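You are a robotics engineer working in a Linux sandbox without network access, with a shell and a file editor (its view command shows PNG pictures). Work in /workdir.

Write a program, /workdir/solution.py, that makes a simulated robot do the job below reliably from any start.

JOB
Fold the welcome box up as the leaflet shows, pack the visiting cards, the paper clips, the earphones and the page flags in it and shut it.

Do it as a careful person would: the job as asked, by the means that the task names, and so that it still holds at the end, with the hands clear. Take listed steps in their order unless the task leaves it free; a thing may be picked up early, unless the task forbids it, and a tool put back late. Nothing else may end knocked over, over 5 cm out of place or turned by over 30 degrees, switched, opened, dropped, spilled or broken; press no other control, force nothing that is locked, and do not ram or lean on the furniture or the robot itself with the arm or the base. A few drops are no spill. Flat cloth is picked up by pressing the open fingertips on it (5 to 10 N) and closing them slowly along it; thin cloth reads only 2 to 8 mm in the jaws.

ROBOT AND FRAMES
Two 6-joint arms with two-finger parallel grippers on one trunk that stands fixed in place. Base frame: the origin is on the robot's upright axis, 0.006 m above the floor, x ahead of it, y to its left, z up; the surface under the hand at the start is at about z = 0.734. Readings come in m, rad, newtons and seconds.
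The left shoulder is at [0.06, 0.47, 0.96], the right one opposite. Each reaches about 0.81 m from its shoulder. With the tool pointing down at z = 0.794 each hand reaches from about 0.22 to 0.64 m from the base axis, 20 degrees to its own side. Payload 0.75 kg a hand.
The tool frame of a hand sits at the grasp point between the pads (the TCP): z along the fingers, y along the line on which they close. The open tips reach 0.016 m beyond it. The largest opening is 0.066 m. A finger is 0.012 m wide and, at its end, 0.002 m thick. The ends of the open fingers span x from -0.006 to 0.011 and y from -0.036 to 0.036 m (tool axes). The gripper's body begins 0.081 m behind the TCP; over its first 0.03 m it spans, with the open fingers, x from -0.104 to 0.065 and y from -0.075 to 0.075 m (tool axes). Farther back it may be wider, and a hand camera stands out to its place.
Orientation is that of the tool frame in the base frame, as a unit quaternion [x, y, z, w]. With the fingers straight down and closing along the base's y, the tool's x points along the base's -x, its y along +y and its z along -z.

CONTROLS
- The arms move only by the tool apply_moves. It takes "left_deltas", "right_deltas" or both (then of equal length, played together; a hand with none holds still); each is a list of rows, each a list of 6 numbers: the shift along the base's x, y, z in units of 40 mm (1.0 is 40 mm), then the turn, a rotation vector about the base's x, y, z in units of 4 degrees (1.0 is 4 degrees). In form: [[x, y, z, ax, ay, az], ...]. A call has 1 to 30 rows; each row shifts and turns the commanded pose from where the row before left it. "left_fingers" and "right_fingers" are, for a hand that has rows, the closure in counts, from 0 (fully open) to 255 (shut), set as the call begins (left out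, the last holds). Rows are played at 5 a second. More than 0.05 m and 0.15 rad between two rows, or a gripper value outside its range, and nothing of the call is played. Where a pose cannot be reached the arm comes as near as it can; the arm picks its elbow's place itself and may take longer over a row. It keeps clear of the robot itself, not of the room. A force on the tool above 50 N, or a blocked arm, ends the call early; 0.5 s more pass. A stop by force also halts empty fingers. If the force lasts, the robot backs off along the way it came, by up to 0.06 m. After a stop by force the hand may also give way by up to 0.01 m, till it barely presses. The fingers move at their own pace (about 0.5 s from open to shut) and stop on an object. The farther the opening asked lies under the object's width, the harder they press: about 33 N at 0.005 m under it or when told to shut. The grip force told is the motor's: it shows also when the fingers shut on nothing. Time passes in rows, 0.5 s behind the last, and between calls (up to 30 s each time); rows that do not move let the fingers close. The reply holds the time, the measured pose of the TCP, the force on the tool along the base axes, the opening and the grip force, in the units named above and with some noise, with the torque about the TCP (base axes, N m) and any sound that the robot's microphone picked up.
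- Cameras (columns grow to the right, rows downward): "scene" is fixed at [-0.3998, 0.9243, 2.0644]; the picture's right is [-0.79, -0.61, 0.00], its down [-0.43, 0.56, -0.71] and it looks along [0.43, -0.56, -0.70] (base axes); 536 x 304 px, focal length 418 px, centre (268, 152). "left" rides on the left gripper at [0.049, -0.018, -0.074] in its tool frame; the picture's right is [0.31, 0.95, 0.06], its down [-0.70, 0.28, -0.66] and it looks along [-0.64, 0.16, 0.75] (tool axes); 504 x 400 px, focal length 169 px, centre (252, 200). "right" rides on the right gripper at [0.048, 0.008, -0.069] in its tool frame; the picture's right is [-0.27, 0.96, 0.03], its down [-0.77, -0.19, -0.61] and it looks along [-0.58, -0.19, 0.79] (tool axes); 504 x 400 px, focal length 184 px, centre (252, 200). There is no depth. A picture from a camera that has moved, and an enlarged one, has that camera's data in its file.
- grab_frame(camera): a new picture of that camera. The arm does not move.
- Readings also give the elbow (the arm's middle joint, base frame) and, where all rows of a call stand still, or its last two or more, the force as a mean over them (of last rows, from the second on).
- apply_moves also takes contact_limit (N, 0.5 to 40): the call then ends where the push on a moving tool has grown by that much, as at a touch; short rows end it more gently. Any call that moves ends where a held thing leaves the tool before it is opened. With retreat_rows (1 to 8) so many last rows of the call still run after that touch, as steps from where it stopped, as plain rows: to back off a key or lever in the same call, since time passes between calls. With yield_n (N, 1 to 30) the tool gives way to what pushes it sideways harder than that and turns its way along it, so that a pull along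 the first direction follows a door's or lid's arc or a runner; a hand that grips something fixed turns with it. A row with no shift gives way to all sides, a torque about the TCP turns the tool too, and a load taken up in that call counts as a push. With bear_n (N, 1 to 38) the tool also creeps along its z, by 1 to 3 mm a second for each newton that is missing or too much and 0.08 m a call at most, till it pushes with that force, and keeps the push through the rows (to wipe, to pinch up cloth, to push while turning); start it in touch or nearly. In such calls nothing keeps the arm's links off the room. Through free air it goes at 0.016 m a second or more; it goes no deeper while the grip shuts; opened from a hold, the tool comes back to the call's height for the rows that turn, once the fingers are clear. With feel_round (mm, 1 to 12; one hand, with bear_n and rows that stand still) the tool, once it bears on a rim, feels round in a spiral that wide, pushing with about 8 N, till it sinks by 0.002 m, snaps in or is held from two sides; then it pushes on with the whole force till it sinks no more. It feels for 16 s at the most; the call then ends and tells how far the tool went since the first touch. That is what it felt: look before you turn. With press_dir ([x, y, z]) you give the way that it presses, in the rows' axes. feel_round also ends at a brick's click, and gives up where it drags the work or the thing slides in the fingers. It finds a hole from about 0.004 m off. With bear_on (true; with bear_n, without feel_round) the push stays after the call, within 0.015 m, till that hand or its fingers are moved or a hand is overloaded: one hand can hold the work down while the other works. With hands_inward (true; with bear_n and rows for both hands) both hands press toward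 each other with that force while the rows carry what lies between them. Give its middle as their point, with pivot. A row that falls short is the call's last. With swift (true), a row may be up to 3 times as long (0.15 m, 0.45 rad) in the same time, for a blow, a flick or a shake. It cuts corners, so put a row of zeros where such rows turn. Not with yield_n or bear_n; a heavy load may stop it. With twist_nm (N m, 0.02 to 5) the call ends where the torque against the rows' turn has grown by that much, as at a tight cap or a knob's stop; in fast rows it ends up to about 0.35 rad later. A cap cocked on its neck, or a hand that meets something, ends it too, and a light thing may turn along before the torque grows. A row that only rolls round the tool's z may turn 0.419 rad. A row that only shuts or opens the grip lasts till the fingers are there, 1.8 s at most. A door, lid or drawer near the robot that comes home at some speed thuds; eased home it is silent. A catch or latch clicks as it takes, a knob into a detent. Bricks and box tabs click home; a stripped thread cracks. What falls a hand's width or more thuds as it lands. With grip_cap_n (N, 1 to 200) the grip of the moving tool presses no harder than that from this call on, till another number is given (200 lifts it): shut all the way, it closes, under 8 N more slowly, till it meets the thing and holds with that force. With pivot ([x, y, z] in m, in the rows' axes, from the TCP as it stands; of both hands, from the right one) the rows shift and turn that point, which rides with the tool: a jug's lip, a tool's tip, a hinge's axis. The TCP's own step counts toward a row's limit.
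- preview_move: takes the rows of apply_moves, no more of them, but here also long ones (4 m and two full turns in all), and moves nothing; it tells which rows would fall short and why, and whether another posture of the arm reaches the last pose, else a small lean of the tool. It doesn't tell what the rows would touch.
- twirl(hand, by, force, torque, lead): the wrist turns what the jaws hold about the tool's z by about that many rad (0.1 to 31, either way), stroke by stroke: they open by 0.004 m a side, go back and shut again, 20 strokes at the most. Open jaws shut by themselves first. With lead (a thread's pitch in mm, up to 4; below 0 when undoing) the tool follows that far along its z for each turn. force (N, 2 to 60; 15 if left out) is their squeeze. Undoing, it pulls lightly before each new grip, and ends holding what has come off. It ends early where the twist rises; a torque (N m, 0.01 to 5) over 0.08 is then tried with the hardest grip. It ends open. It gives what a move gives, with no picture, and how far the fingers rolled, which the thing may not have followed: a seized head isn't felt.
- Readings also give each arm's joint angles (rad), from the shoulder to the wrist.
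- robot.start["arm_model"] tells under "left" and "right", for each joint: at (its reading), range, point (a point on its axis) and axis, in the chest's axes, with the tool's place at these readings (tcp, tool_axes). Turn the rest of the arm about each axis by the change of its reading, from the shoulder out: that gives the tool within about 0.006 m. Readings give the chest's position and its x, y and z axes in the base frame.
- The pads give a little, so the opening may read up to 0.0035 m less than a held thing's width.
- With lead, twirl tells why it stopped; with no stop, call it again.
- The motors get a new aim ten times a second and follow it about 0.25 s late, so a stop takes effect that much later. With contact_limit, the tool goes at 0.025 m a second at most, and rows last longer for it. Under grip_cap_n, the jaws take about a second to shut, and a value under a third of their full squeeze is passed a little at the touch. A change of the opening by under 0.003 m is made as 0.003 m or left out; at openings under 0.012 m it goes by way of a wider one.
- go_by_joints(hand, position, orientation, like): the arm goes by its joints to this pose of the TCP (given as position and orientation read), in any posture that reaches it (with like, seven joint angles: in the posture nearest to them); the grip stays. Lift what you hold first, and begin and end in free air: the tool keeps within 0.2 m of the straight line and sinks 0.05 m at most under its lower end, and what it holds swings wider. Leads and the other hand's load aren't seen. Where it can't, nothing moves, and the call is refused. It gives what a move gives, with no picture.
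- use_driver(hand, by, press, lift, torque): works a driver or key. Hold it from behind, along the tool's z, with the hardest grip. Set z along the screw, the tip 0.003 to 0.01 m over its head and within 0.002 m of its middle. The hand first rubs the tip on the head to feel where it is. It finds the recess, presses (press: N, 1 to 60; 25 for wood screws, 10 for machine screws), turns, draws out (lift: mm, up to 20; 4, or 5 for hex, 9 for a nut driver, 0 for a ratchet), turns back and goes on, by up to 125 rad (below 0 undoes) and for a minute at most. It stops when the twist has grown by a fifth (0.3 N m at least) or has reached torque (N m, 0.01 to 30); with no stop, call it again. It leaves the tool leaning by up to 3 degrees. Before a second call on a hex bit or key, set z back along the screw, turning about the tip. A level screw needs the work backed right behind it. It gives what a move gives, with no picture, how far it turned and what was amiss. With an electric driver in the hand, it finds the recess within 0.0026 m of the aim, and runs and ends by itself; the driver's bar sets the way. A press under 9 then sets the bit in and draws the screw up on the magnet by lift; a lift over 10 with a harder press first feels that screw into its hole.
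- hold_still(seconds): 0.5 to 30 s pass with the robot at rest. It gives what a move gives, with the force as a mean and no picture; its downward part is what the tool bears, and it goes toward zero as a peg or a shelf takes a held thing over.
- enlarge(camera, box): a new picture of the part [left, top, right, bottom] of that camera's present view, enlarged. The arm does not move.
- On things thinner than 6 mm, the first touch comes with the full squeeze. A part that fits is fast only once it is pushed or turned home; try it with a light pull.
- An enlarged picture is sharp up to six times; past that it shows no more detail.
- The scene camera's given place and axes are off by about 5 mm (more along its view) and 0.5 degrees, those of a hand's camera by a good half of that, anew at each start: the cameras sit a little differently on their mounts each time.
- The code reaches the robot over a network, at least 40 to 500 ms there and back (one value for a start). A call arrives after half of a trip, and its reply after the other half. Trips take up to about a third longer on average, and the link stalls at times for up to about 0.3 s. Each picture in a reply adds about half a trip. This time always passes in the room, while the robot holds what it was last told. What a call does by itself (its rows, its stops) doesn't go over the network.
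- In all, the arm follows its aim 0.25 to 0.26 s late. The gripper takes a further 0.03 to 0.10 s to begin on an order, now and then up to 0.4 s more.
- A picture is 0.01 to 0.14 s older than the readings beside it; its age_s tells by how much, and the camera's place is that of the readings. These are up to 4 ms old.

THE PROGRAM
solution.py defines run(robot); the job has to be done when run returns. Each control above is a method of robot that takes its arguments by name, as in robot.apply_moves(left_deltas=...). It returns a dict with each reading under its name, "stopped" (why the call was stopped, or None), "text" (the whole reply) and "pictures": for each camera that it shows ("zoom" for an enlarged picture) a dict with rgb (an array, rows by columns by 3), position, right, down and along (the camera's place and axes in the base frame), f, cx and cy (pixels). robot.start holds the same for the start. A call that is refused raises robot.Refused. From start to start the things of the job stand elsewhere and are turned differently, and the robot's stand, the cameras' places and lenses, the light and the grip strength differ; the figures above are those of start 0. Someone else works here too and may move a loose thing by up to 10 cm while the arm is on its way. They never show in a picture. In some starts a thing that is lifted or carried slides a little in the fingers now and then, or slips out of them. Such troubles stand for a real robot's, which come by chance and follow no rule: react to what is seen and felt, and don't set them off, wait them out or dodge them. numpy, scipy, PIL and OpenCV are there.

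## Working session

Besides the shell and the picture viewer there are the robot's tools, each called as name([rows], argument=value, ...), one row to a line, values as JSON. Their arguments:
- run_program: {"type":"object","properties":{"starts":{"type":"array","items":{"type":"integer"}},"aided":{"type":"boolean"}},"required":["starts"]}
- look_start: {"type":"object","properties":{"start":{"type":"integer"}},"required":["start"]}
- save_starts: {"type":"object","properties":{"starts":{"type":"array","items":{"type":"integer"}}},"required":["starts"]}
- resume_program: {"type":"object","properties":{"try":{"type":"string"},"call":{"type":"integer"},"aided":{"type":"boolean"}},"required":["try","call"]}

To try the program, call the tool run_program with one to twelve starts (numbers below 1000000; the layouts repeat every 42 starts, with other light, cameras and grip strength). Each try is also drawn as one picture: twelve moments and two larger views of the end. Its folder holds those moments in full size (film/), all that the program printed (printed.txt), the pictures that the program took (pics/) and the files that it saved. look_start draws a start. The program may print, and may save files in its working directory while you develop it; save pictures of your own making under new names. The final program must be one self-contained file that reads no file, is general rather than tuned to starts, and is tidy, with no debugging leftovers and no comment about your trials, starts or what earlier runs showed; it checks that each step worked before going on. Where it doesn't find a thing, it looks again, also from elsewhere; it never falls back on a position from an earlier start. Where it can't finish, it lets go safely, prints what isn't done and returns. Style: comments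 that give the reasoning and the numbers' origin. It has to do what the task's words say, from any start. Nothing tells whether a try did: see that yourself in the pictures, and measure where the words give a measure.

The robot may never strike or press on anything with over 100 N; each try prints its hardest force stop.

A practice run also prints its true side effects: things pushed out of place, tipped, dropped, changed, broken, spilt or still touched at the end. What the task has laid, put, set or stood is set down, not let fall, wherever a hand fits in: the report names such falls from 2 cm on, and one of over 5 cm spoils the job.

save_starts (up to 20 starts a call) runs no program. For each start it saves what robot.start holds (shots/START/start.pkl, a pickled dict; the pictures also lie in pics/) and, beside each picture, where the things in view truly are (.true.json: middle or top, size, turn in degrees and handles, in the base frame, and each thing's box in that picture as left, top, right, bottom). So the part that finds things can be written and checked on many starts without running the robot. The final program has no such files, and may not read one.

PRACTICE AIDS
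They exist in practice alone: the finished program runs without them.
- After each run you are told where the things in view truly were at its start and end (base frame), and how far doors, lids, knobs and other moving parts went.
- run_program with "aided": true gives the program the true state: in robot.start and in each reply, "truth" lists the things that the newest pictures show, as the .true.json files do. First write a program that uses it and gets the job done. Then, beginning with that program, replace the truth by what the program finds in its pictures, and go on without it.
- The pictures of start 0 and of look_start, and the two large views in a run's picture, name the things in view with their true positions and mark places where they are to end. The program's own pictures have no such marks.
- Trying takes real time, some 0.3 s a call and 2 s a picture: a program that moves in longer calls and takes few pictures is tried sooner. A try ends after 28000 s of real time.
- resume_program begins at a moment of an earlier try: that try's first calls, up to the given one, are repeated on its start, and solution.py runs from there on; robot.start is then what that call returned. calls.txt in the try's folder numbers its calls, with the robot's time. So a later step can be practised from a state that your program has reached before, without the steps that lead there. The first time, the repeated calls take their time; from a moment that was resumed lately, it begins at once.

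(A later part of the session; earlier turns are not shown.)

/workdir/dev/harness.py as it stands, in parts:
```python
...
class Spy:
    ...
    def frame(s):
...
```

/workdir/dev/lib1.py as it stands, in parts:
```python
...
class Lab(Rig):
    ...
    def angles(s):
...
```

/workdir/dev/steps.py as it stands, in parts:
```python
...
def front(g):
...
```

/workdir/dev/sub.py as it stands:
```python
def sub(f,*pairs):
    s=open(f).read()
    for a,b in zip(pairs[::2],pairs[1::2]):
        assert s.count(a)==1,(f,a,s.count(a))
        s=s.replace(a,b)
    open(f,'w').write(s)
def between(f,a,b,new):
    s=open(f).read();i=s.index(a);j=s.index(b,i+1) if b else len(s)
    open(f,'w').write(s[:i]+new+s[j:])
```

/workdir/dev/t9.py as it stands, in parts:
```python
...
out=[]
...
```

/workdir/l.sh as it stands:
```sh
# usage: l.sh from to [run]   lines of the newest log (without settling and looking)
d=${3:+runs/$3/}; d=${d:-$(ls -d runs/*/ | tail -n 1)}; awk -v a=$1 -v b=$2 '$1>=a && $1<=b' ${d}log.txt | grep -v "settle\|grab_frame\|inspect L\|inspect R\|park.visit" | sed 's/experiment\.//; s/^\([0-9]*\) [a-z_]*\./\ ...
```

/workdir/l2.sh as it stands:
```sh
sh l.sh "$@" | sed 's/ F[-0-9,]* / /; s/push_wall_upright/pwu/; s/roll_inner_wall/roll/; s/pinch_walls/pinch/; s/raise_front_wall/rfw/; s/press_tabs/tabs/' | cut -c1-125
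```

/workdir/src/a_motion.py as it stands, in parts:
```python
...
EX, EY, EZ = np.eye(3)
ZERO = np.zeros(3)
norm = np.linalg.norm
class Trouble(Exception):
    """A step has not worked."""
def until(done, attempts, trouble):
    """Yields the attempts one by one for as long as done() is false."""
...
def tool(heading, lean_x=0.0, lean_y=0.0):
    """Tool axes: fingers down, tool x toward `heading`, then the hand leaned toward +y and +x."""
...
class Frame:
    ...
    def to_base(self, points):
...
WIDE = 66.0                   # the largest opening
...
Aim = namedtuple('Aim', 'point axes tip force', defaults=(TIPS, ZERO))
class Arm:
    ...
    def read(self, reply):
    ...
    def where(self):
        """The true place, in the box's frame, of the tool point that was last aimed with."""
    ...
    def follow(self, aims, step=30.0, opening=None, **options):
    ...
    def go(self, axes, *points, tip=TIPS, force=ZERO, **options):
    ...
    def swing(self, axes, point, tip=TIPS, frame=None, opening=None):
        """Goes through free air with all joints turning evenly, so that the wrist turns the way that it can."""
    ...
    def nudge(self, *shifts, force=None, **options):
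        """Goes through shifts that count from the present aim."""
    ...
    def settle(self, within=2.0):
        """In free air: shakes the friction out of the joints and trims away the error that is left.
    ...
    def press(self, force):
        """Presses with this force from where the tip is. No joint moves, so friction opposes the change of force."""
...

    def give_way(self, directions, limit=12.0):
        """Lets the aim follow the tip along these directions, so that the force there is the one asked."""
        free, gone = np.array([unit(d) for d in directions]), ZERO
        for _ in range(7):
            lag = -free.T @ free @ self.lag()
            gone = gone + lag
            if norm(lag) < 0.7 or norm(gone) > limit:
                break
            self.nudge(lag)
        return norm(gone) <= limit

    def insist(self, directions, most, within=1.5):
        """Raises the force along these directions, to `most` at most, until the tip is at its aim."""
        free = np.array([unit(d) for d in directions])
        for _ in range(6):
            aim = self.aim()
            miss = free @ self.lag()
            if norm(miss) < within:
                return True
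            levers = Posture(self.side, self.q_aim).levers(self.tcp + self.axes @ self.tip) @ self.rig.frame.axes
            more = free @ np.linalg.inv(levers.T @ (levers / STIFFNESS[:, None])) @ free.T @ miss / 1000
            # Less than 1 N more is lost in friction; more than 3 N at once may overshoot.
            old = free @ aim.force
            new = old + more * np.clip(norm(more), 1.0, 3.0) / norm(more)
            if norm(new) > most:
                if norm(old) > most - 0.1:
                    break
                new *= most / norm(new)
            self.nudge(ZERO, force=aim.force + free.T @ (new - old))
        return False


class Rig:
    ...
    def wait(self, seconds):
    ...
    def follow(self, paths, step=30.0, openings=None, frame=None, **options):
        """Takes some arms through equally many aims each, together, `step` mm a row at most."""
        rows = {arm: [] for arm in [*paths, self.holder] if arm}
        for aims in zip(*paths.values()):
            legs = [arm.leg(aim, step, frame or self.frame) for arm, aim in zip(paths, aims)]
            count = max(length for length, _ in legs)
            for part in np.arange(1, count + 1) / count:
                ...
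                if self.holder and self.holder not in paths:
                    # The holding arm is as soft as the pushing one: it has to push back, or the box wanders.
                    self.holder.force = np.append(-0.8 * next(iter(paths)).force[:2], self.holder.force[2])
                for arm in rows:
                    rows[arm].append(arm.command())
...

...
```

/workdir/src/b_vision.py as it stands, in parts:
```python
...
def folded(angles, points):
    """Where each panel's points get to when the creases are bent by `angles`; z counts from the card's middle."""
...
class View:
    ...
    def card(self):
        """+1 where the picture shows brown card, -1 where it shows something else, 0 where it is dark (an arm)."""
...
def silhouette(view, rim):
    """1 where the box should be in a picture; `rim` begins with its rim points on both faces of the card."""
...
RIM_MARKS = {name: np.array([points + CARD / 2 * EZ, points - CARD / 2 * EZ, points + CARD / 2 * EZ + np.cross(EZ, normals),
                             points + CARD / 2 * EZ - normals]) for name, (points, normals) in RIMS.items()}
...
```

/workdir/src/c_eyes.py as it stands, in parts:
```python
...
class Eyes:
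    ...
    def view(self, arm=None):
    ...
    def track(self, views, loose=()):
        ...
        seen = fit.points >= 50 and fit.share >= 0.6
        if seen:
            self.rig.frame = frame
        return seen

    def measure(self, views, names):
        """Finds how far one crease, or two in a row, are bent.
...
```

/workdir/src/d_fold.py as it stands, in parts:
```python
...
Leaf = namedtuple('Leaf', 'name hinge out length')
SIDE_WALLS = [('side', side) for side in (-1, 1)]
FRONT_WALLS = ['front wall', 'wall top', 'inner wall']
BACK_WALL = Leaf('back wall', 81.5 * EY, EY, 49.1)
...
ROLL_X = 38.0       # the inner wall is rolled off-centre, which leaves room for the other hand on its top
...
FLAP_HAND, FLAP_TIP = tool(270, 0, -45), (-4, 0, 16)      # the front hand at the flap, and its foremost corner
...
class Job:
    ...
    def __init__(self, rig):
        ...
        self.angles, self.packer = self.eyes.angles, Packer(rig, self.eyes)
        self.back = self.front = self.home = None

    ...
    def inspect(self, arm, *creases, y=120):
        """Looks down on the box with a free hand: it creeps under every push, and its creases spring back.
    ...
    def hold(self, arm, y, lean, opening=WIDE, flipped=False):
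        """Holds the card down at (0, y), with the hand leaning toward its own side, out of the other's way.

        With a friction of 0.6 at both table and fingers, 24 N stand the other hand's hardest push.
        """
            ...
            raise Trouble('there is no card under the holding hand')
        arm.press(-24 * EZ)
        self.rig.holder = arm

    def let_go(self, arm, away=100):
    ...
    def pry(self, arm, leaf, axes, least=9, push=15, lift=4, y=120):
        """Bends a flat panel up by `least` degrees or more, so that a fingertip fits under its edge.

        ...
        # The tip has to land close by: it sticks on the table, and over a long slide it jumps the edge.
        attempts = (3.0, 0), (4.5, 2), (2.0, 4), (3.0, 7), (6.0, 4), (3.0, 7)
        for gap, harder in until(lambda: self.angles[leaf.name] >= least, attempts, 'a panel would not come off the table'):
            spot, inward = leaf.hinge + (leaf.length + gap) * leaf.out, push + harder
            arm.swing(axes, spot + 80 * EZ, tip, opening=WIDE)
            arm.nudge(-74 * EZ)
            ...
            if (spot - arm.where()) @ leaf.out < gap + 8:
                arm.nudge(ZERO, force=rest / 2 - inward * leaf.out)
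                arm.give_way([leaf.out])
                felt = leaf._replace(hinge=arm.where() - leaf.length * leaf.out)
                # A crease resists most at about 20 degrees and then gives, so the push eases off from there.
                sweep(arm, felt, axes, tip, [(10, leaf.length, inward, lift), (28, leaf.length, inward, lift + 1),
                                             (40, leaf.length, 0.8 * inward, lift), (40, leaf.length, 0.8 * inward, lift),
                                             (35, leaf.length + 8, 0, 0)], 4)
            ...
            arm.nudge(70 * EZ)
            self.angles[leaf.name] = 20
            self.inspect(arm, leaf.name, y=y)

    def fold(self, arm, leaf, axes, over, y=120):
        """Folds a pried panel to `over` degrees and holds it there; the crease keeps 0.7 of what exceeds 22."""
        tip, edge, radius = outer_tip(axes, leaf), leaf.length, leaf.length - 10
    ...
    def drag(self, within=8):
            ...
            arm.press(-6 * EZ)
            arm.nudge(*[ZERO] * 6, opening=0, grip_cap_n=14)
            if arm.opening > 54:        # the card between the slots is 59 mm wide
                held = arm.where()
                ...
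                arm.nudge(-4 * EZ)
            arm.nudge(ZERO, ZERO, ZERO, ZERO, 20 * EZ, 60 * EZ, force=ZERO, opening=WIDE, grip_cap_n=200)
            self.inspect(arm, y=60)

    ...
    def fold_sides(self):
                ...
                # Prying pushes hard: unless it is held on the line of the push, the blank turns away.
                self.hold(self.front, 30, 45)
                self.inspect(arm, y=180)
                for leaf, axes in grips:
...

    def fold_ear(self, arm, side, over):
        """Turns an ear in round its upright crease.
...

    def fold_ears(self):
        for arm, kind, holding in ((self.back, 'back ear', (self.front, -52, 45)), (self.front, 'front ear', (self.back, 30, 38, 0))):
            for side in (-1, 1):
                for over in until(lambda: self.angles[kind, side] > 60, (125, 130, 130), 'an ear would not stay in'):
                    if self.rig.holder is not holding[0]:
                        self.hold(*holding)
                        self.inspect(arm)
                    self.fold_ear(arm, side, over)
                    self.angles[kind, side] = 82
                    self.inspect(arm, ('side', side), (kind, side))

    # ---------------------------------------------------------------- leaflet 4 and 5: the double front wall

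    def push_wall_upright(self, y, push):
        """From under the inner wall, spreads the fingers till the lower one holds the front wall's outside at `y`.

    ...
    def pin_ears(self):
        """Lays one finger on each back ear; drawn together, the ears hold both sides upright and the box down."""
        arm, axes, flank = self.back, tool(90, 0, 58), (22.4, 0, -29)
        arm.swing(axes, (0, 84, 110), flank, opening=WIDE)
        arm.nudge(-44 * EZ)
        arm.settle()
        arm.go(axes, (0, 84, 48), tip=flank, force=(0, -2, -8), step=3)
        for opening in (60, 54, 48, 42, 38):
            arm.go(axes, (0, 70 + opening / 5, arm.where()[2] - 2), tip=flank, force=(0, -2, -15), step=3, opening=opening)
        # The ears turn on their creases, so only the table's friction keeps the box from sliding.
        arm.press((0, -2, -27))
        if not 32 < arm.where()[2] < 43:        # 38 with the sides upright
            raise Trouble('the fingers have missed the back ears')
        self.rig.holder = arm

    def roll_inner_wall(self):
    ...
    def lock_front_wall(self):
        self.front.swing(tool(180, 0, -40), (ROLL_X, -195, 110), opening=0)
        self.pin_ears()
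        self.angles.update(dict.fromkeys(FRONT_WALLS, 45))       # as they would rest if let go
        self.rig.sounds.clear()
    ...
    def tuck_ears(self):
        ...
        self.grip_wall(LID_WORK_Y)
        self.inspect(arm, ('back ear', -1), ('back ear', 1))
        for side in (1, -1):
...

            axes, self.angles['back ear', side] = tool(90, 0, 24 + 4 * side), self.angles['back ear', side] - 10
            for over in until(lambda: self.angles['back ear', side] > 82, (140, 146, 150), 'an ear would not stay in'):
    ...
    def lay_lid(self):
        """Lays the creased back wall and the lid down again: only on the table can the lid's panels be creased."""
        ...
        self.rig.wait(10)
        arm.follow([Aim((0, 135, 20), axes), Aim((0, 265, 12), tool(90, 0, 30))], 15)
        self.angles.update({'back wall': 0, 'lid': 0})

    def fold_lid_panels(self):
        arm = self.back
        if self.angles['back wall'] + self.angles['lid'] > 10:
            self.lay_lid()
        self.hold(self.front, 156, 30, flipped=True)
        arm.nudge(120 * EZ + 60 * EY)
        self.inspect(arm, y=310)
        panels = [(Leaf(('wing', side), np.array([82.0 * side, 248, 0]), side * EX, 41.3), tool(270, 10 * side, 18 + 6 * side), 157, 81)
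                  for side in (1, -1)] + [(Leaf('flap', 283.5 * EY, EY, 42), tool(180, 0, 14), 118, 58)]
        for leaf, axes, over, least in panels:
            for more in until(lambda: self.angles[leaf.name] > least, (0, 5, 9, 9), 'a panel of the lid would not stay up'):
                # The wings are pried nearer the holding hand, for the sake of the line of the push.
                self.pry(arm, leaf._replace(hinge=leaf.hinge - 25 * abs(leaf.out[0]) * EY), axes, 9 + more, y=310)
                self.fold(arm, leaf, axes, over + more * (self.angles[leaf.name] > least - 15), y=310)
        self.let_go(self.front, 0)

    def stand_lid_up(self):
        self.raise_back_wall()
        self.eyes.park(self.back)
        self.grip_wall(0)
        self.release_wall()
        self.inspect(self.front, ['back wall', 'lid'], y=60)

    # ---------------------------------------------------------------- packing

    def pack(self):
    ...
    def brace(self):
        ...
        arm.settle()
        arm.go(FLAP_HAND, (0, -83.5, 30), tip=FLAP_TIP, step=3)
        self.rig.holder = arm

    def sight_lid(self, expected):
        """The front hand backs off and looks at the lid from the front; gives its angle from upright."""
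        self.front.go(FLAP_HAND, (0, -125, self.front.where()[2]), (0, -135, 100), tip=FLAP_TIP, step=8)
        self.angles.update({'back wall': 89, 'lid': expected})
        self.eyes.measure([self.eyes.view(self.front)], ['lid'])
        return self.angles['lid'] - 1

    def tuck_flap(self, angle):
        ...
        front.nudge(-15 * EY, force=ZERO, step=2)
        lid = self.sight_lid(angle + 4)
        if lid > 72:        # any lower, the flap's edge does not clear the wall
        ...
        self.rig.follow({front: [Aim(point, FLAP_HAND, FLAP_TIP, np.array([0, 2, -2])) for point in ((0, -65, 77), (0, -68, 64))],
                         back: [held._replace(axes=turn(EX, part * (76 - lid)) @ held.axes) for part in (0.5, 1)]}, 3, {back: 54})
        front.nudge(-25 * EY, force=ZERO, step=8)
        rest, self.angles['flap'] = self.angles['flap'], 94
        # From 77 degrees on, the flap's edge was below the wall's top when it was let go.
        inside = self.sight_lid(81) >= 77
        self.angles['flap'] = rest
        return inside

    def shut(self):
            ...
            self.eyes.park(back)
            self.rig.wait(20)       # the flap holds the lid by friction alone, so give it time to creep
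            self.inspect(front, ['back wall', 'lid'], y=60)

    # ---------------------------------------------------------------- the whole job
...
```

```bash
cd /workdir && for s in 16 6 7 10; do echo "== $s"; awk '$1>=535' runs/072_start$s/log.txt | grep "carry\|take\|grasp\|brace" | grep "BW\|LID\|FL[0-9]\|[LR]W[0-9]" | cut -c1-130 | head -8; done; sh l2.sh 661 700 072_start16 | grep -v PACK | cut -c1-110
```

```text
== 16
589 move.take L 174,250,95.8 e1,0,2 F7,-4,-1 w66.0 BW34 LID-1 FL74 
591 take.grasp L 208,256,42.0 e1,0,2 F9,-4,-2 w66.0 BW25 LID-2 RW91 FL71 box-5,-2,-2 
592 grasp.settle L 208,256,41.9 e1,-1,2 F6,-3,-2 RW90 
593 grasp.settle L 209,255,41.6 e2,-2,2 F2,0,-2 RW89 
595 grasp.settle L 207,256,39.7 e0,0,-0 F1,0,-2 BW26 box-5,-2,-3 
596 take.grasp L 205,259,9.7 e-2,2,-2 F4,-2,-3 BW20 LID-3 RW88 box-6,-2,-5 
597 take.grasp L 207,259,10.5 e0,2,-1 F2,-1,-2 w52.4 BW21 box-6,-2,-6 
598 move.carry L 207,258,221.1 e0,1,0 F1,0,4 BW24 FL68 box-6,-1,-6 
== 6
== 7
755 move.carry L -31,-25,27.5 e0,1,15 F1,2,-2 w56.1 LB88 BW40 
== 10
777 move.carry L -32,-26,17.2 e-1,0,4 F6,-8,-7 w56.9 BW38 box6,-5,1 
661 grasp R 213,-345,10.6 e-1,-1,-1 w41.2 
662 carry R 215,-345,111.4 e1,-1,-1 
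663 carry R 134,-173,112.4 e94,-113,0 
664 carry R 41,-61,112.4 e1,-1,0 
665 carry R 40,-42,74.9 e1,-3,1 
668 carry R 35,-32,13.8 e1,-1,1 
669 carry R 34,-31,13.0 e0,0,0 w46.0 box-3,-2,0 
670 carry R 33,-30,39.0 e-1,0,1 BW26 box-3,-3,-1 
671 carry R 41,-60,112.1 e1,0,0 
672 carry R 41,-61,120.5 e1,-1,1 
678 TRACK True err 3,1,0.6 at 404,-3,-6 t1554
679 brace R 1,-135,101.4 e1,0,1 w66.0 box-3,-1,-1 
680 brace R -1,-96,31.3 e-1,-1,1 
682 brace R -1,-85,30.0 e-1,-1,0 
683 shut L 3,318,151.9 e3,-2,2 w0.0 
684 shut L 2,248,71.8 e2,-2,2 
685 get_behind_lid L 2,203,101.7 e2,-2,2 
686 get_behind_lid L 1,173,101.7 e1,-2,2 BW49 
687 get_behind_lid L 1,135,87.2 e1,0,2 w60.4 BW75 LID4 
688 get_behind_lid L 2,129,72.1 e2,-1,2 RB89 BW80 LID5 
689 shut L 2,125,39.7 e2,0,2 LB89 BW81 
693 tip_lid L -5,81,34.5 e-5,-2,-4 f0,-7,-3 w60.4 LB91 RB91 FW90 WT90 BW90 LID32 box-3,-2,0 
694 tip_lid L -5,81,34.3 e-5,-2,-4 f0,-7,-3 w60.0 LB92 RB92 BW91 LID44 
695 tip_lid L -5,81,35.3 e-5,-2,-3 f0,-7,-3 w57.6 LID56 
696 tip_lid L -5,81,35.6 e-5,-2,-2 f0,-7,-3 w57.6 LID62 
697 press L -5,82,34.9 e0,0,-1 f0,-1,-3 box-3,-2,1 
698 tuck_flap R 0,-99,30.9 e0,0,1 FW89 BW90 
699 sight_lid R 0,-136,99.4 e0,-1,-1 
700 MEASURE LID=64/62
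```

```bash
cd /workdir && sh l2.sh 339 400 072_start1 | cut -c1-135 | grep -v "insist" | head -50
```

```text
339 TRACK True err -4,1,0.2 at 395,12,4 t756
339 MEASURE FW=53/53
340 lock_front_wall R 39,-196,112.2 e1,-1,2 w0.0 box4,-1,0 
341 pin_ears L 0,83,109.2 e0,-1,-1 w65.5 
342 pin_ears L 1,84,65.9 e1,0,-0 
344 pin_ears L 1,84,48.7 e1,0,1 f0,-2,-8 LS75 FW52 box4,-2,0 
345 pin_ears L 2,83,46.1 e2,1,-1 f0,-2,-15 w57.2 LS79 RS77 LF79 LB75 RB75 box5,-4,0 
346 pin_ears L 3,82,44.0 e3,2,-0 f0,-2,-15 w51.8 LS83 RS80 LF81 RF80 LB74 RB74 FW51 box6,-6,0 
347 pin_ears L 1,83,36.1 e1,4,-6 f0,-2,-15 w47.2 LS90 RS89 LF87 RF87 LB59 RB57 FW50 BW4 box4,-20,0 tilt4 
348 pin_ears L 2,80,33.8 e2,1,-0 f0,-2,-15 w41.4 LS91 RS91 LF88 RF88 RB53 BW2 box1,-23,-2 tilt2 
349 pin_ears L 3,79,32.7 e3,1,1 f0,-2,-15 w37.4 LS92 RS92 RB54 BW1 box1,-24,-2 tilt1 
350 press L 3,79,32.4 e0,0,-0 f0,-2,-27 LB58 RB53 
351 roll R 39,-185,57.7 e1,0,3 IW1 
352 pwu R 37,-140,61.7 e-1,2,2 f0,2,0 w15.8 LF89 RF89 FW54 
353 pwu R 37,-128,69.0 e-1,2,2 f0,2,0 w32.8 FW65 
354 pwu R 37,-113,73.3 e-1,2,1 f0,2,0 w49.7 FW77 
355 pwu R 38,-94,76.3 e0,1,0 f0,2,0 w49.7 LF90 RF90 FW90 WT28 
356 pwu R 50,-103,36.0 e12,-17,-3 f0,3,0 WT34 IW3 box8,-20,-1 tilt1 
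361 roll R 50,-67,78.3 e12,-12,-1 f0,4,-2 w54.4 LS92 WT48 IW7 box10,-18,0 tilt2 
365 release_wall R 48,-64,78.5 e10,-9,-1 w65.9 WT47 
366 release_wall R 40,-55,179.0 e2,0,-0 LS91 RS90 LF88 RF88 FW53 WT27 IW1 BW3 box10,-19,0 tilt3 
367 stand_clear R 41,-54,181.6 e1,1,3 w65.9 
368 stand_clear R 41,-54,181.6 e1,1,3 
370 stand_clear L 5,83,32.5 e-3,-1,0 w49.0 LS86 RS87 LF84 RF85 LB52 RB44 FW51 BW6 box2,-30,-2 tilt6 
371 stand_clear L 7,83,129.8 e-1,0,-0 LS78 RS78 LF78 RF79 LB62 RB62 box3,-29,-2 
376 TRACK True err -4,1,0.3 at 396,-16,2 t817
377 lock_front_wall R 41,-195,109.6 e3,0,-0 w0.0 box4,-1,0 
378 pin_ears L 0,85,109.0 e0,1,-1 w65.9 
379 pin_ears L -1,85,66.5 e-1,1,1 
381 pin_ears L -1,85,45.2 e-1,1,-3 f0,-2,-8 LS81 RS79 LF80 RB60 BW1 box1,-4,0 tilt1 
382 pin_ears L -1,85,37.8 e-1,3,-5 f0,-2,-15 w60.1 LS90 RS85 LF87 RF83 LB56 RB42 BW4 box-11,-14,-6 tilt4 
383 pin_ears L 1,81,36.1 e1,1,0 f0,-2,-15 w54.0 LS92 RS90 LF89 RF87 RB38 FW50 BW1 box-12,-16,-6 tilt1 
384 pin_ears L 1,80,34.9 e1,0,1 f0,-2,-15 w48.2 RS89 RB41 box-11,-18,-6 tilt1 
385 pin_ears L 1,78,33.8 e1,0,1 f0,-2,-15 w42.1 LB57 RB43 box-10,-20,-6 tilt1 
386 pin_ears L 2,77,33.3 e2,0,1 f0,-2,-15 w38.5 RS78 RF79 RB56 box-9,-22,-6 tilt1 
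387 press L 2,78,31.9 e0,1,-1 f0,-2,-27 RS77 RB55 
388 stand_clear R 40,-195,109.3 e0,0,-0 w11.9 
389 stand_clear R 41,-195,129.4 e0,0,-1 
391 stand_clear L 2,79,31.7 e0,1,-0 w50.0 RS72 LF88 RF78 LB56 RB42 box-17,-22,-8 tilt1 
392 stand_clear L 3,79,129.7 e1,1,-0 LS78 LF77 LB62 RB60 box-15,-22,-8 
397 TRACK True err -3,0,0.8 at 379,-39,-6 t860
398 lock_front_wall R 39,-193,109.1 e1,2,-1 w0.0 box3,0,-1 
399 pin_ears L -1,85,111.0 e-1,1,1 w65.9 
400 pin_ears L 0,84,66.9 e0,0,1 
```

```bash
cd /workdir && for s in 16 6 7 10; do echo "== $s"; grep "pin_ears" runs/072_start$s/log.txt | grep -v settle | sed 's/lock_front_wall.pin_ears//; s/ F[-0-9,]* / /' | cut -c1-110 | tail -n 7; done
```

```text
== 16
247  L 1,84,49.0 e1,0,1 f0,-2,-8 LS76 RS74 LB80 RB80 box-3,-2,0 
248  L 1,81,46.9 e1,-1,-0 f0,-2,-15 w58.4 LS78 RS77 LF79 LB83 RB82 FW52 
249  L 1,80,45.1 e1,0,0 f0,-2,-15 w52.4 LS81 RS80 LF80 RF80 LB84 RB83 FW51 
250  L 1,79,42.3 e1,-1,-1 f0,-2,-15 w45.6 LS85 RS84 LF83 RF82 LB85 RB84 
251  L 1,77,39.3 e1,-1,-1 f0,-2,-15 w39.2 LS89 RS87 LF86 RF85 LB86 RB85 FW50 
252  L 1,75,39.2 e1,-3,2 f0,-2,-15 w39.2 LF87 LB89 RB88 box-3,-3,0 
253 pin_ears.press L 1,75,38.0 e0,0,-1 f0,-2,-27 LS90 RS89 LF88 RF86 
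== 6
294  L 1,83,48.7 e1,-1,1 f0,-2,-8 LS76 LB80 RB80 
295  L 1,81,46.6 e1,-1,-0 f0,-2,-15 w57.8 LS79 RS77 LF79 LB83 RB82 FW52 
296  L 1,80,44.3 e1,-1,-0 f0,-2,-15 w51.3 LS82 RS80 LF81 RF80 LB84 FW51 
297  L 1,79,41.9 e1,0,-0 f0,-2,-15 w44.9 LS86 RS84 LF84 RF83 RB83 
298  L 2,78,39.1 e2,0,-1 f0,-2,-15 w39.4 LS90 RS88 LF87 RF86 LB85 
299  L 2,77,38.9 e2,-1,2 f0,-2,-15 w39.1 LB87 RB86 box0,-3,0 
300 pin_ears.press L 2,78,37.4 e0,1,-1 f0,-2,-27 LS92 RS90 LF88 RF87 LB86 RB84 
== 7
341  R 1,84,48.1 e1,0,0 f0,-2,-8 LS74 RS75 LB81 RB80 box4,0,0 
342  R 1,81,46.4 e1,-1,0 f0,-2,-15 w57.9 LS76 RS78 LB82 RB83 FW52 
343  R 1,81,44.1 e1,0,-0 f0,-2,-15 w52.2 LS80 RS82 LF79 RF80 FW50 
344  R 1,80,41.8 e1,1,-0 f0,-2,-15 w46.2 LS83 RS85 LF81 RF83 LB83 RB84 
345  R 1,77,39.1 e1,-2,-1 f0,-2,-15 w39.9 LS86 RS89 LF84 RF86 LB86 RB87 IW1 
346  R 1,75,36.6 e1,-2,-1 f0,-2,-15 w35.1 LS89 RS92 LF86 RF88 LB87 RB88 
347 pin_ears.press R 1,75,35.9 e0,-1,-1 f0,-2,-27 LS90 LF87 RF89 RB89 
== 10
340  L -1,84,48.2 e-1,0,0 f0,-2,-8 LS75 RS74 LB77 
341  L 0,82,46.0 e0,0,-0 f0,-2,-15 w57.3 LS78 RS77 LF79 LB79 RB80 FW52 
342  L 0,82,44.0 e0,1,-0 f0,-2,-15 w51.9 LS82 RS80 LF81 RF80 FW51 
343  L 0,81,41.0 e0,2,-1 f0,-2,-15 w44.5 LS86 RS85 LF84 RF83 LB80 FW50 
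344  L 0,78,37.9 e0,0,-1 f0,-2,-15 w37.8 LS90 RS89 LF88 RF86 LB83 RB84 
345  L 0,76,37.9 e0,-1,2 f0,-2,-15 w37.8 LS91 LB85 RB86 
346 pin_ears.press L 0,76,36.0 e0,0,-2 f0,-2,-27 LS92 RS91 LF89 RF88 RB85 box8,-3,0 
```

```bash
cd /workdir && cat dev/t12.py; sh l2.sh 500 560 072_start10 | grep -v "touch\|TRACK" | cut -c1-110 | head -40
```

```text
exec(open('dev/t5.py').read())
for run in sys.argv[1:]:
  for r in records(run,'sight_lid'):
    if r['ang']['FL']<50: continue
    j=r['job'];v=r['view'];f=j.rig.frame;A=dict(j.angles); card=v.card()-0.4
    g=np.arange(50,93.); sc=[(card*silhouette(v,f.to_base(folded({**A,'lid':a},RIM_MARKS)))).sum() for a in g]
    print('%d:%.0f/%.0f'%(r['n'],g[np.argmax(sc)]-1,r['ang']['LID']+r['ang']['BW']-90),end=' ')
  print()
503 pry L 128,222,-0.9 e2,-1,0 f0,0,-4 
504 pry L 122,224,-0.9 e-2,1,0 f-7,0,-4 
505 give_way L 120,225,-0.8 e-2,2,0 f-7,0,-4 box8,-3,0 tilt1 
506 give_way L 118,226,-1.1 e-2,3,-0 f-7,0,-4 box9,-4,2 tilt1 
507 give_way L 117,227,-0.7 e-1,4,0 f-7,0,-4 box10,-4,2 tilt1 
508 give_way L 117,228,-0.8 e0,5,0 f-7,0,-4 
509 pry L 113,232,0.2 e-5,9,1 f-15,0,-2 BW1 RW2 box13,-3,4 tilt1 
510 give_way L 109,234,2.1 e-3,11,3 f-15,0,-2 RW4 box16,-3,6 tilt1 
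511 give_way L 107,236,2.0 e-2,13,3 f-15,0,-2 box19,-3,7 tilt1 
512 give_way L 90,225,2.3 e-17,2,3 f-15,0,-2 box22,-3,7 tilt1 
513 pry L 90,226,28.1 e1,1,-2 box26,-7,6 tilt1 
514 pry L 91,226,99.4 e2,1,-1 
518 MEASURE RW=-3/0
519 pry L 129,223,78.8 e2,0,-1 w65.9 box5,-3,-1 tilt1 
520 pry L 128,223,5.7 e0,0,-0 
526 pry L 126,222,-0.7 e-1,-1,-0 f0,0,-4 
527 pry L 122,223,-0.9 e-4,0,-0 f-7,0,-4 box6,-4,0 tilt1 
528 give_way L 119,225,-0.2 e-3,2,0 f-7,0,-4 BW2 RW1 box6,-3,1 tilt1 
529 give_way L 117,227,0.0 e-2,4,1 f-7,0,-4 box7,-3,1 tilt2 
530 give_way L 116,227,-0.0 e-1,4,1 f-7,0,-4 box7,-3,2 tilt2 
531 give_way L 115,228,0.1 e-1,5,1 f-7,0,-4 
532 give_way L 115,228,0.4 e-1,5,1 f-7,0,-4 RW2 box8,-3,2 tilt2 
533 pry L 136,225,6.7 e1,2,2 
534 pry L 139,226,77.0 e3,3,2 
538 MEASURE RW=-2/0
539 pry L 126,224,80.1 e1,1,0 w65.9 box6,-4,0 tilt2 
540 pry L 126,225,7.9 e1,2,2 
544 pry L 126,224,-1.0 e1,1,-0 f0,0,-4 
545 pry L 122,226,0.2 e-1,3,1 f-7,0,-4 RW2 
546 give_way L 121,227,0.5 e-1,4,1 f-7,0,-4 box6,-3,0 tilt2 
547 pry L 117,231,3.4 e-4,8,4 f-19,0,-2 RW6 box10,-1,1 tilt2 
548 give_way L 115,234,5.0 e-2,11,6 f-19,0,-2 RW9 box11,-1,3 tilt2 
549 give_way L 114,236,5.2 e-2,13,6 f-19,0,-2 box12,0,3 tilt2 
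550 give_way L 112,237,5.4 e-1,14,6 f-19,0,-2 box13,0,4 tilt2 
551 give_way L 112,237,5.4 e0,14,6 f-19,0,-2 
552 pry L 112,237,33.3 e0,0,-0 RW35 box14,0,4 tilt2 
553 pry L 114,237,106.6 e2,1,3 
557 MEASURE RW=38/35
558 fold L 130,247,81.7 e2,-1,2 w65.9 box5,-4,0 tilt2 
559 fold L 130,249,5.8 e2,1,2 
```

```bash
cd /workdir && cp -r src src_old72 && cat > /tmp/ed.py <<'EOF'
exec(open('dev/sub.py').read())
A,B,C,D,E=['src/%s.py'%n for n in ('a_motion','b_vision','c_eyes','d_fold','e_pack')]
sub(A,'''    def give_way(self, directions, limit=12.0):''','''    def grip(self, newtons):
        """Shuts the fingers with this force at most. A light grip shuts slowly, so it waits until they stand."""
        for _ in range(8):
            before = self.opening
            self.nudge(*[ZERO] * 4, opening=0, grip_cap_n=newtons)
            if before - self.opening < 0.5:
                break

    def release(self, opening=WIDE):
        """Opens the fingers. They begin late, so the limit on their force is lifted only afterwards."""
        self.nudge(ZERO, ZERO, ZERO, force=ZERO, opening=opening)
        self.nudge(ZERO, grip_cap_n=200)

    def give_way(self, directions, limit=12.0):''',
'''                    # The holding arm is as soft as the pushing one: it has to push back, or the box wanders.
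                    self.holder.force = np.append(-0.8 * next(iter(paths)).force[:2], self.holder.force[2])
''','''                    self.holder.push_back(next(iter(paths)).force[:2])
''',
'''    def insist(self, directions, most, within=1.5):''','''    def push_back(self, push):
        """The holding arm is as soft as the pushing one: it has to answer the push, or the box wanders.

        It answers with 0.3 of its pressure at most, so that its own fingers don't slide over the card.
        """
        answer = min(0.8 * norm(push), 0.3 * abs(self.force[2]))
        self.force = np.append(-push * answer / max(norm(push), 1e-9), self.force[2])

    def insist(self, directions, most, within=1.5):''')
sub(D,'''        self.back = self.front = self.home = None''','''        self.back = self.front = self.home = self.foothold = None''',
'''            if seen:
                return views
''','''            if seen and self.rig.holder and norm((self.rig.holder.where() - self.foothold)[:2]) > 20:
                raise Trouble('the box has slid from under the holding hand')
            if seen:
                return views
''',
'''        With a friction of 0.6 at both table and fingers, 24 N stand the other hand's hardest push.''',
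'''        With a friction of 0.3 at both table and fingers, 32 N stand the other hand's hardest push.''',
'''        arm.press(-24 * EZ)
        self.rig.holder = arm
''','''        arm.press(-32 * EZ)
        self.keep_holding(arm)

    def keep_holding(self, arm):
        self.rig.holder, self.foothold = arm, arm.where()
''',
'''        attempts = (3.0, 0), (4.5, 2), (2.0, 4), (3.0, 7), (6.0, 4), (3.0, 7)
        for gap, harder in until(lambda: self.angles[leaf.name] >= least, attempts, 'a panel would not come off the table'):
            spot, inward = leaf.hinge + (leaf.length + gap) * leaf.out, push + harder
''','''        for gap in until(lambda: self.angles[leaf.name] >= least, (3, 4.5, 2, 3, 6, 3), 'a panel would not come off the table'):
            spot, before = leaf.hinge + (leaf.length + gap) * leaf.out, self.rig.frame
''',
'''                arm.nudge(ZERO, force=rest / 2 - inward * leaf.out)
                arm.give_way([leaf.out])
''','''                arm.nudge(ZERO, force=rest / 2 - push * leaf.out)
''',
'''[(10, leaf.length, inward, lift), (28, leaf.length, inward, lift + 1),
                                             (40, leaf.length, 0.8 * inward, lift), (40, leaf.length, 0.8 * inward, lift),''',
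'''[(10, leaf.length, push, lift), (28, leaf.length, push, lift + 1),
                                             (40, leaf.length, 0.8 * push, lift), (40, leaf.length, 0.8 * push, lift),''',
'''            self.angles[leaf.name] = 20
            self.inspect(arm, leaf.name, y=y)
''','''            self.angles[leaf.name] = 20
            self.inspect(arm, leaf.name, y=y)
            # If the box has slid, the push was too hard; otherwise the pad has slipped and needs more.
            push += -2 if norm(self.rig.frame.to_base(spot) - before.to_base(spot)) > 6 else 2
''',
'''                self.hold(self.front, 30, 45)
''','''                self.hold(self.front, 55, 45, 0)
''',
'''            raise Trouble('the fingers have missed the back ears')
        self.rig.holder = arm
''','''            raise Trouble('the fingers have missed the back ears')
        self.keep_holding(arm)
''',
'''        arm.go(FLAP_HAND, (0, -83.5, 30), tip=FLAP_TIP, step=3)
        self.rig.holder = arm
''','''        arm.go(FLAP_HAND, (0, -83.5, 30), tip=FLAP_TIP, step=3)
        self.keep_holding(arm)
''')
EOF
python3 /tmp/ed.py; grep -n "holder" src/*.py | cut -c1-170
```

```text
src/a_motion.py:350:        self.robot, self.frame, self.holder, self.sounds = robot, Frame(), None, []
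src/a_motion.py:365:        rows = {arm: [] for arm in [*paths, self.holder] if arm}
src/a_motion.py:372:                if self.holder and self.holder not in paths:
src/a_motion.py:373:                    self.holder.push_back(next(iter(paths)).force[:2])
src/d_fold.py:69:            if seen and self.rig.holder and norm((self.rig.holder.where() - self.foothold)[:2]) > 20:
src/d_fold.py:80:        if self.rig.holder:
src/d_fold.py:81:            self.let_go(self.rig.holder, 0 if self.rig.holder is arm else 100)
src/d_fold.py:92:        self.rig.holder, self.foothold = arm, arm.where()
src/d_fold.py:95:        self.rig.holder = None
src/d_fold.py:173:            if rig.holder:
src/d_fold.py:174:                self.let_go(rig.holder)
src/d_fold.py:242:                    if self.rig.holder is not holding[0]:
src/d_fold.py:266:            if self.rig.holder is not self.back:
src/d_fold.py:402:        self.rig.holder = None
src/d_fold.py:551:        self.rig.holder = None
src/d_fold.py:593:            self.rig.holder = None
src/d_fold.py:604:        self.rig.holder = None
```

```bash
cd /workdir && cat > /tmp/ed.py <<'EOF'
exec(open('dev/sub.py').read())
A,B,C,D,E=['src/%s.py'%n for n in ('a_motion','b_vision','c_eyes','d_fold','e_pack')]
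sub(A,'''        It answers with 0.3 of its pressure at most, so that its own fingers don't slide over the card.
        """
        answer = min(0.8 * norm(push), 0.3 * abs(self.force[2]))
        self.force = np.append(-push * answer / max(norm(push), 1e-9), self.force[2])
''','''        It answers with 10 N at most, a third of its pressure, so that its own fingers don't slide over the card.
        """
        self.force = np.append(-push * 10 / max(norm(push), 12.5), self.force[2])
''')
sub(D,'''            arm.nudge(*[ZERO] * 6, opening=0, grip_cap_n=14)
''','''            arm.grip(7)       # card that is squeezed harder from edge to edge may buckle
''',
'''            arm.nudge(ZERO, ZERO, ZERO, ZERO, 20 * EZ, 60 * EZ, force=ZERO, opening=WIDE, grip_cap_n=200)
''','''            arm.release()
            arm.nudge(20 * EZ, 60 * EZ)
''',
'''self.angles['back ear', side] - 10''','''self.angles['back ear', side] - 4''',
'''part * (76 - lid)''','''part * (81 - lid)''',
'''        self.eyes.measure([self.eyes.view(self.front)], ['lid'])
        return self.angles['lid'] - 1
''','''        view, trials = self.eyes.view(self.front), np.arange(50.0, 92.0)
        # The lid is seen against the dark arm behind it, so what is dark has to count against the silhouette.
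        card = view.card() - 0.4
        rims = (folded({**self.angles, 'back wall': 89, 'lid': angle + 1, 'flap': flap}, RIM_MARKS) for angle in trials)
        return trials[np.argmax([(card * silhouette(view, self.rig.frame.to_base(rim))).sum() for rim in rims])]
''',
'''        self.angles.update({'back wall': 89, 'lid': expected})
''','',
'''    def sight_lid(self, expected):''','''    def sight_lid(self, flap):''',
'''self.sight_lid(angle + 4)''','''self.sight_lid(self.angles['flap'])''',
'''        rest, self.angles['flap'] = self.angles['flap'], 94
        # From 77 degrees on, the flap's edge was below the wall's top when it was let go.
        inside = self.sight_lid(81) >= 77
        self.angles['flap'] = rest
        return inside
''','''        # From 75 degrees on, the flap's edge is below the wall's top; 3 more allow for the error of the sighting.
        return self.sight_lid(94) >= 78
''',
'''            self.rig.wait(20)       # the flap holds the lid by friction alone, so give it time to creep
''','''            self.rig.wait(20)       # the flap holds the lid by friction alone, so give it time to creep
            self.angles.update({'back wall': 88, 'lid': 90})
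''')
between(D,'    def fold_ears(self):','    # ---------------------------------------------------------------- leaflet 4','''    def fold_ears(self):
        """The front wall will take its ears the rest of the way in; the back ones have to rest square by themselves."""
        before_wall = (-25, 26, WIDE, True) if self.angles['front wall'] > 20 else (-52, 45)
        for arm, kind, overs, least, holding in ((self.back, 'back ear', (140, 146, 150), 81, (self.front, *before_wall)),
                                                 (self.front, 'front ear', (125, 130, 130), 60, (self.back, 30, 38, 0))):
            for side in (-1, 1):
                for over in until(lambda: self.angles[kind, side] > least, overs, 'an ear would not stay in'):
                    if self.rig.holder is not holding[0]:
                        self.hold(*holding)
                        self.inspect(arm)
                    self.fold_ear(arm, side, over)
                    self.angles[kind, side] = 0.7 * (over - 14)
                    self.inspect(arm, ('side', side), (kind, side))

''')
sub(D,'''        arm.swing(axes, (0, 84, 110), flank, opening=WIDE)
        arm.nudge(-44 * EZ)
        arm.settle()
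        arm.go(axes, (0, 84, 48), tip=flank, force=(0, -2, -8), step=3)
        for opening in (60, 54, 48, 42, 38):
            arm.go(axes, (0, 70 + opening / 5, arm.where()[2] - 2), tip=flank, force=(0, -2, -15), step=3, opening=opening)
''','''        arm.swing(axes, (0, 80, 110), flank, opening=WIDE)
        arm.nudge(-44 * EZ)
        arm.settle()
        arm.go(axes, (0, 80, 49), tip=flank, force=(0, -1, -8), step=3)
        # Until the ears stand on the base, a hard push wedges them apart and they swing out.
        for opening in (60, 54, 49, 44, 38):
            arm.go(axes, (0, 75 + opening / 15, arm.where()[2] - 2), tip=flank, force=(0, -1, -12), step=3, opening=opening)
''',
'''        arm.press((0, -2, -27))''','''        arm.press((0, -1, -27))''',
'''        self.front.swing(tool(180, 0, -40), (ROLL_X, -195, 110), opening=0)
        self.pin_ears()
''','''        self.front.swing(tool(180, 0, -14), (0, -200, 170))
        self.inspect(self.back, *BACK_EARS)
        self.fold_ears()
        if self.rig.holder:
            self.let_go(self.front, 150)
        self.pin_ears()
        resting = {name: self.angles[name] for name in SIDE_WALLS}
        self.angles.update(dict.fromkeys(SIDE_WALLS, 90))
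        self.inspect(self.front)
        self.angles.update(resting)
        self.front.swing(tool(180, 0, -40), (ROLL_X, -195, 110), opening=0)
''',
'''        self.inspect(arm, ('back ear', -1), ('back ear', 1))''','''        self.inspect(arm, *BACK_EARS)''',
'''FRONT_WALLS = [''','''BACK_EARS = [('back ear', side) for side in (-1, 1)]
FRONT_WALLS = [''')
between(D,'    def fold_lid_panels(self):','    def stand_lid_up','''    def fold_lid_panels(self):
        arm = self.back
        if self.angles['back wall'] + self.angles['lid'] > 10:
            self.lay_lid()
        # Wings that rest square pass inside the side walls; the flap has to rest at about 70 degrees,
        # because it is its spring against the front wall that keeps the lid shut.
        panels = [(Leaf(('wing', side), np.array([82.0 * side, 248, 0]), side * EX, 41.3), tool(270, 10 * side, 18 + 6 * side), 151, 80)
                  for side in (1, -1)] + [(Leaf('flap', 283.5 * EY, EY, 42), tool(180, 0, 14), 118, 58)]

        def unfolded():
            return [(leaf, axes, over, least) for leaf, axes, over, least in panels if self.angles[leaf.name] < least]

        for more in until(lambda: not unfolded(), (0, 5, 9, 9), 'a panel of the lid would not stay up'):
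            if min(self.angles[leaf.name] for leaf, *_ in panels) < 9 + more:
                self.hold(self.front, 200, 38, 0, flipped=True)
                self.inspect(arm, y=340)
                for leaf, axes, *_ in panels:       # the wings are pried at y = 205, in line with the holding hand
                    self.pry(arm, leaf._replace(hinge=leaf.hinge - 43 * abs(leaf.out[0]) * EY), axes, 9 + more, y=340)
            self.hold(self.front, 156, 30, flipped=True)
            self.inspect(arm, y=310)
            for leaf, axes, over, least in unfolded():
                self.fold(arm, leaf, axes, over + more * (self.angles[leaf.name] > least - 15), y=310)
        self.let_go(self.front, 0)

''')
sub(D,'''        arm.follow([Aim((0, 135, 20), axes), Aim((0, 265, 12), tool(90, 0, 30))], 15)
        self.angles.update({'back wall': 0, 'lid': 0})
''','''        arm.go(axes, (0, 135, 20), (0, 250, 120), step=15)
        self.angles.update({'back wall': 0, 'lid': 0})
        self.inspect(arm, y=340)
''')
EOF
python3 /tmp/ed.py; for s in 16 6 7 10; do grep "lay_lid\|fold_lid_panels.hold\|fold_lid_panels [LR]" runs/072_start$s/log.txt | tail -n 6 | sed 's/ F[-0-9,]* / /' | cut -c1-130; done
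```

```text
378 lay_lid.press L -1,127,3.0 e0,0,0 f0,0,-10  
379 fold_lid_panels.lay_lid  
380 fold_lid_panels.lay_lid L 2,264,13.6 e2,-1,2  
382 fold_lid_panels.hold R -5,159,99.0 e-5,3,-1 w65.6  
383 fold_lid_panels.hold R -5,158,8.4 e-5,2,-1  
387 attempt.fold_lid_panels L 1,323,133.8 e1,-2,2  
424 lay_lid.press L -3,127,3.1 e0,0,0 f0,0,-10  
425 fold_lid_panels.lay_lid  
426 fold_lid_panels.lay_lid L 0,264,12.2 e0,-1,0  
428 fold_lid_panels.hold R -2,157,101.0 e-2,1,1 w65.6  
429 fold_lid_panels.hold R -2,158,10.6 e-2,2,2  
435 attempt.fold_lid_panels L 0,325,131.5 e0,0,-0  
480 lay_lid.press R 0,127,2.7 e0,0,-0 f0,0,-10  
481 fold_lid_panels.lay_lid  
482 fold_lid_panels.lay_lid R 1,264,15.2 e1,-1,3  
484 fold_lid_panels.hold L -4,159,100.7 e-4,3,1 w65.7  
485 fold_lid_panels.hold L -3,158,7.8 e-3,2,-1  
489 attempt.fold_lid_panels R 2,323,132.2 e2,-2,0  
482 lay_lid.press L -5,126,3.6 e0,0,0 f0,0,-10  
483 fold_lid_panels.lay_lid  
484 fold_lid_panels.lay_lid L -2,264,12.1 e-2,-1,0 LID2 
486 fold_lid_panels.hold R -1,158,99.6 e-1,2,-0 w65.9  
487 fold_lid_panels.hold R -1,158,8.6 e-1,2,-0  
491 attempt.fold_lid_panels L -1,324,133.1 e-1,-1,1  
```

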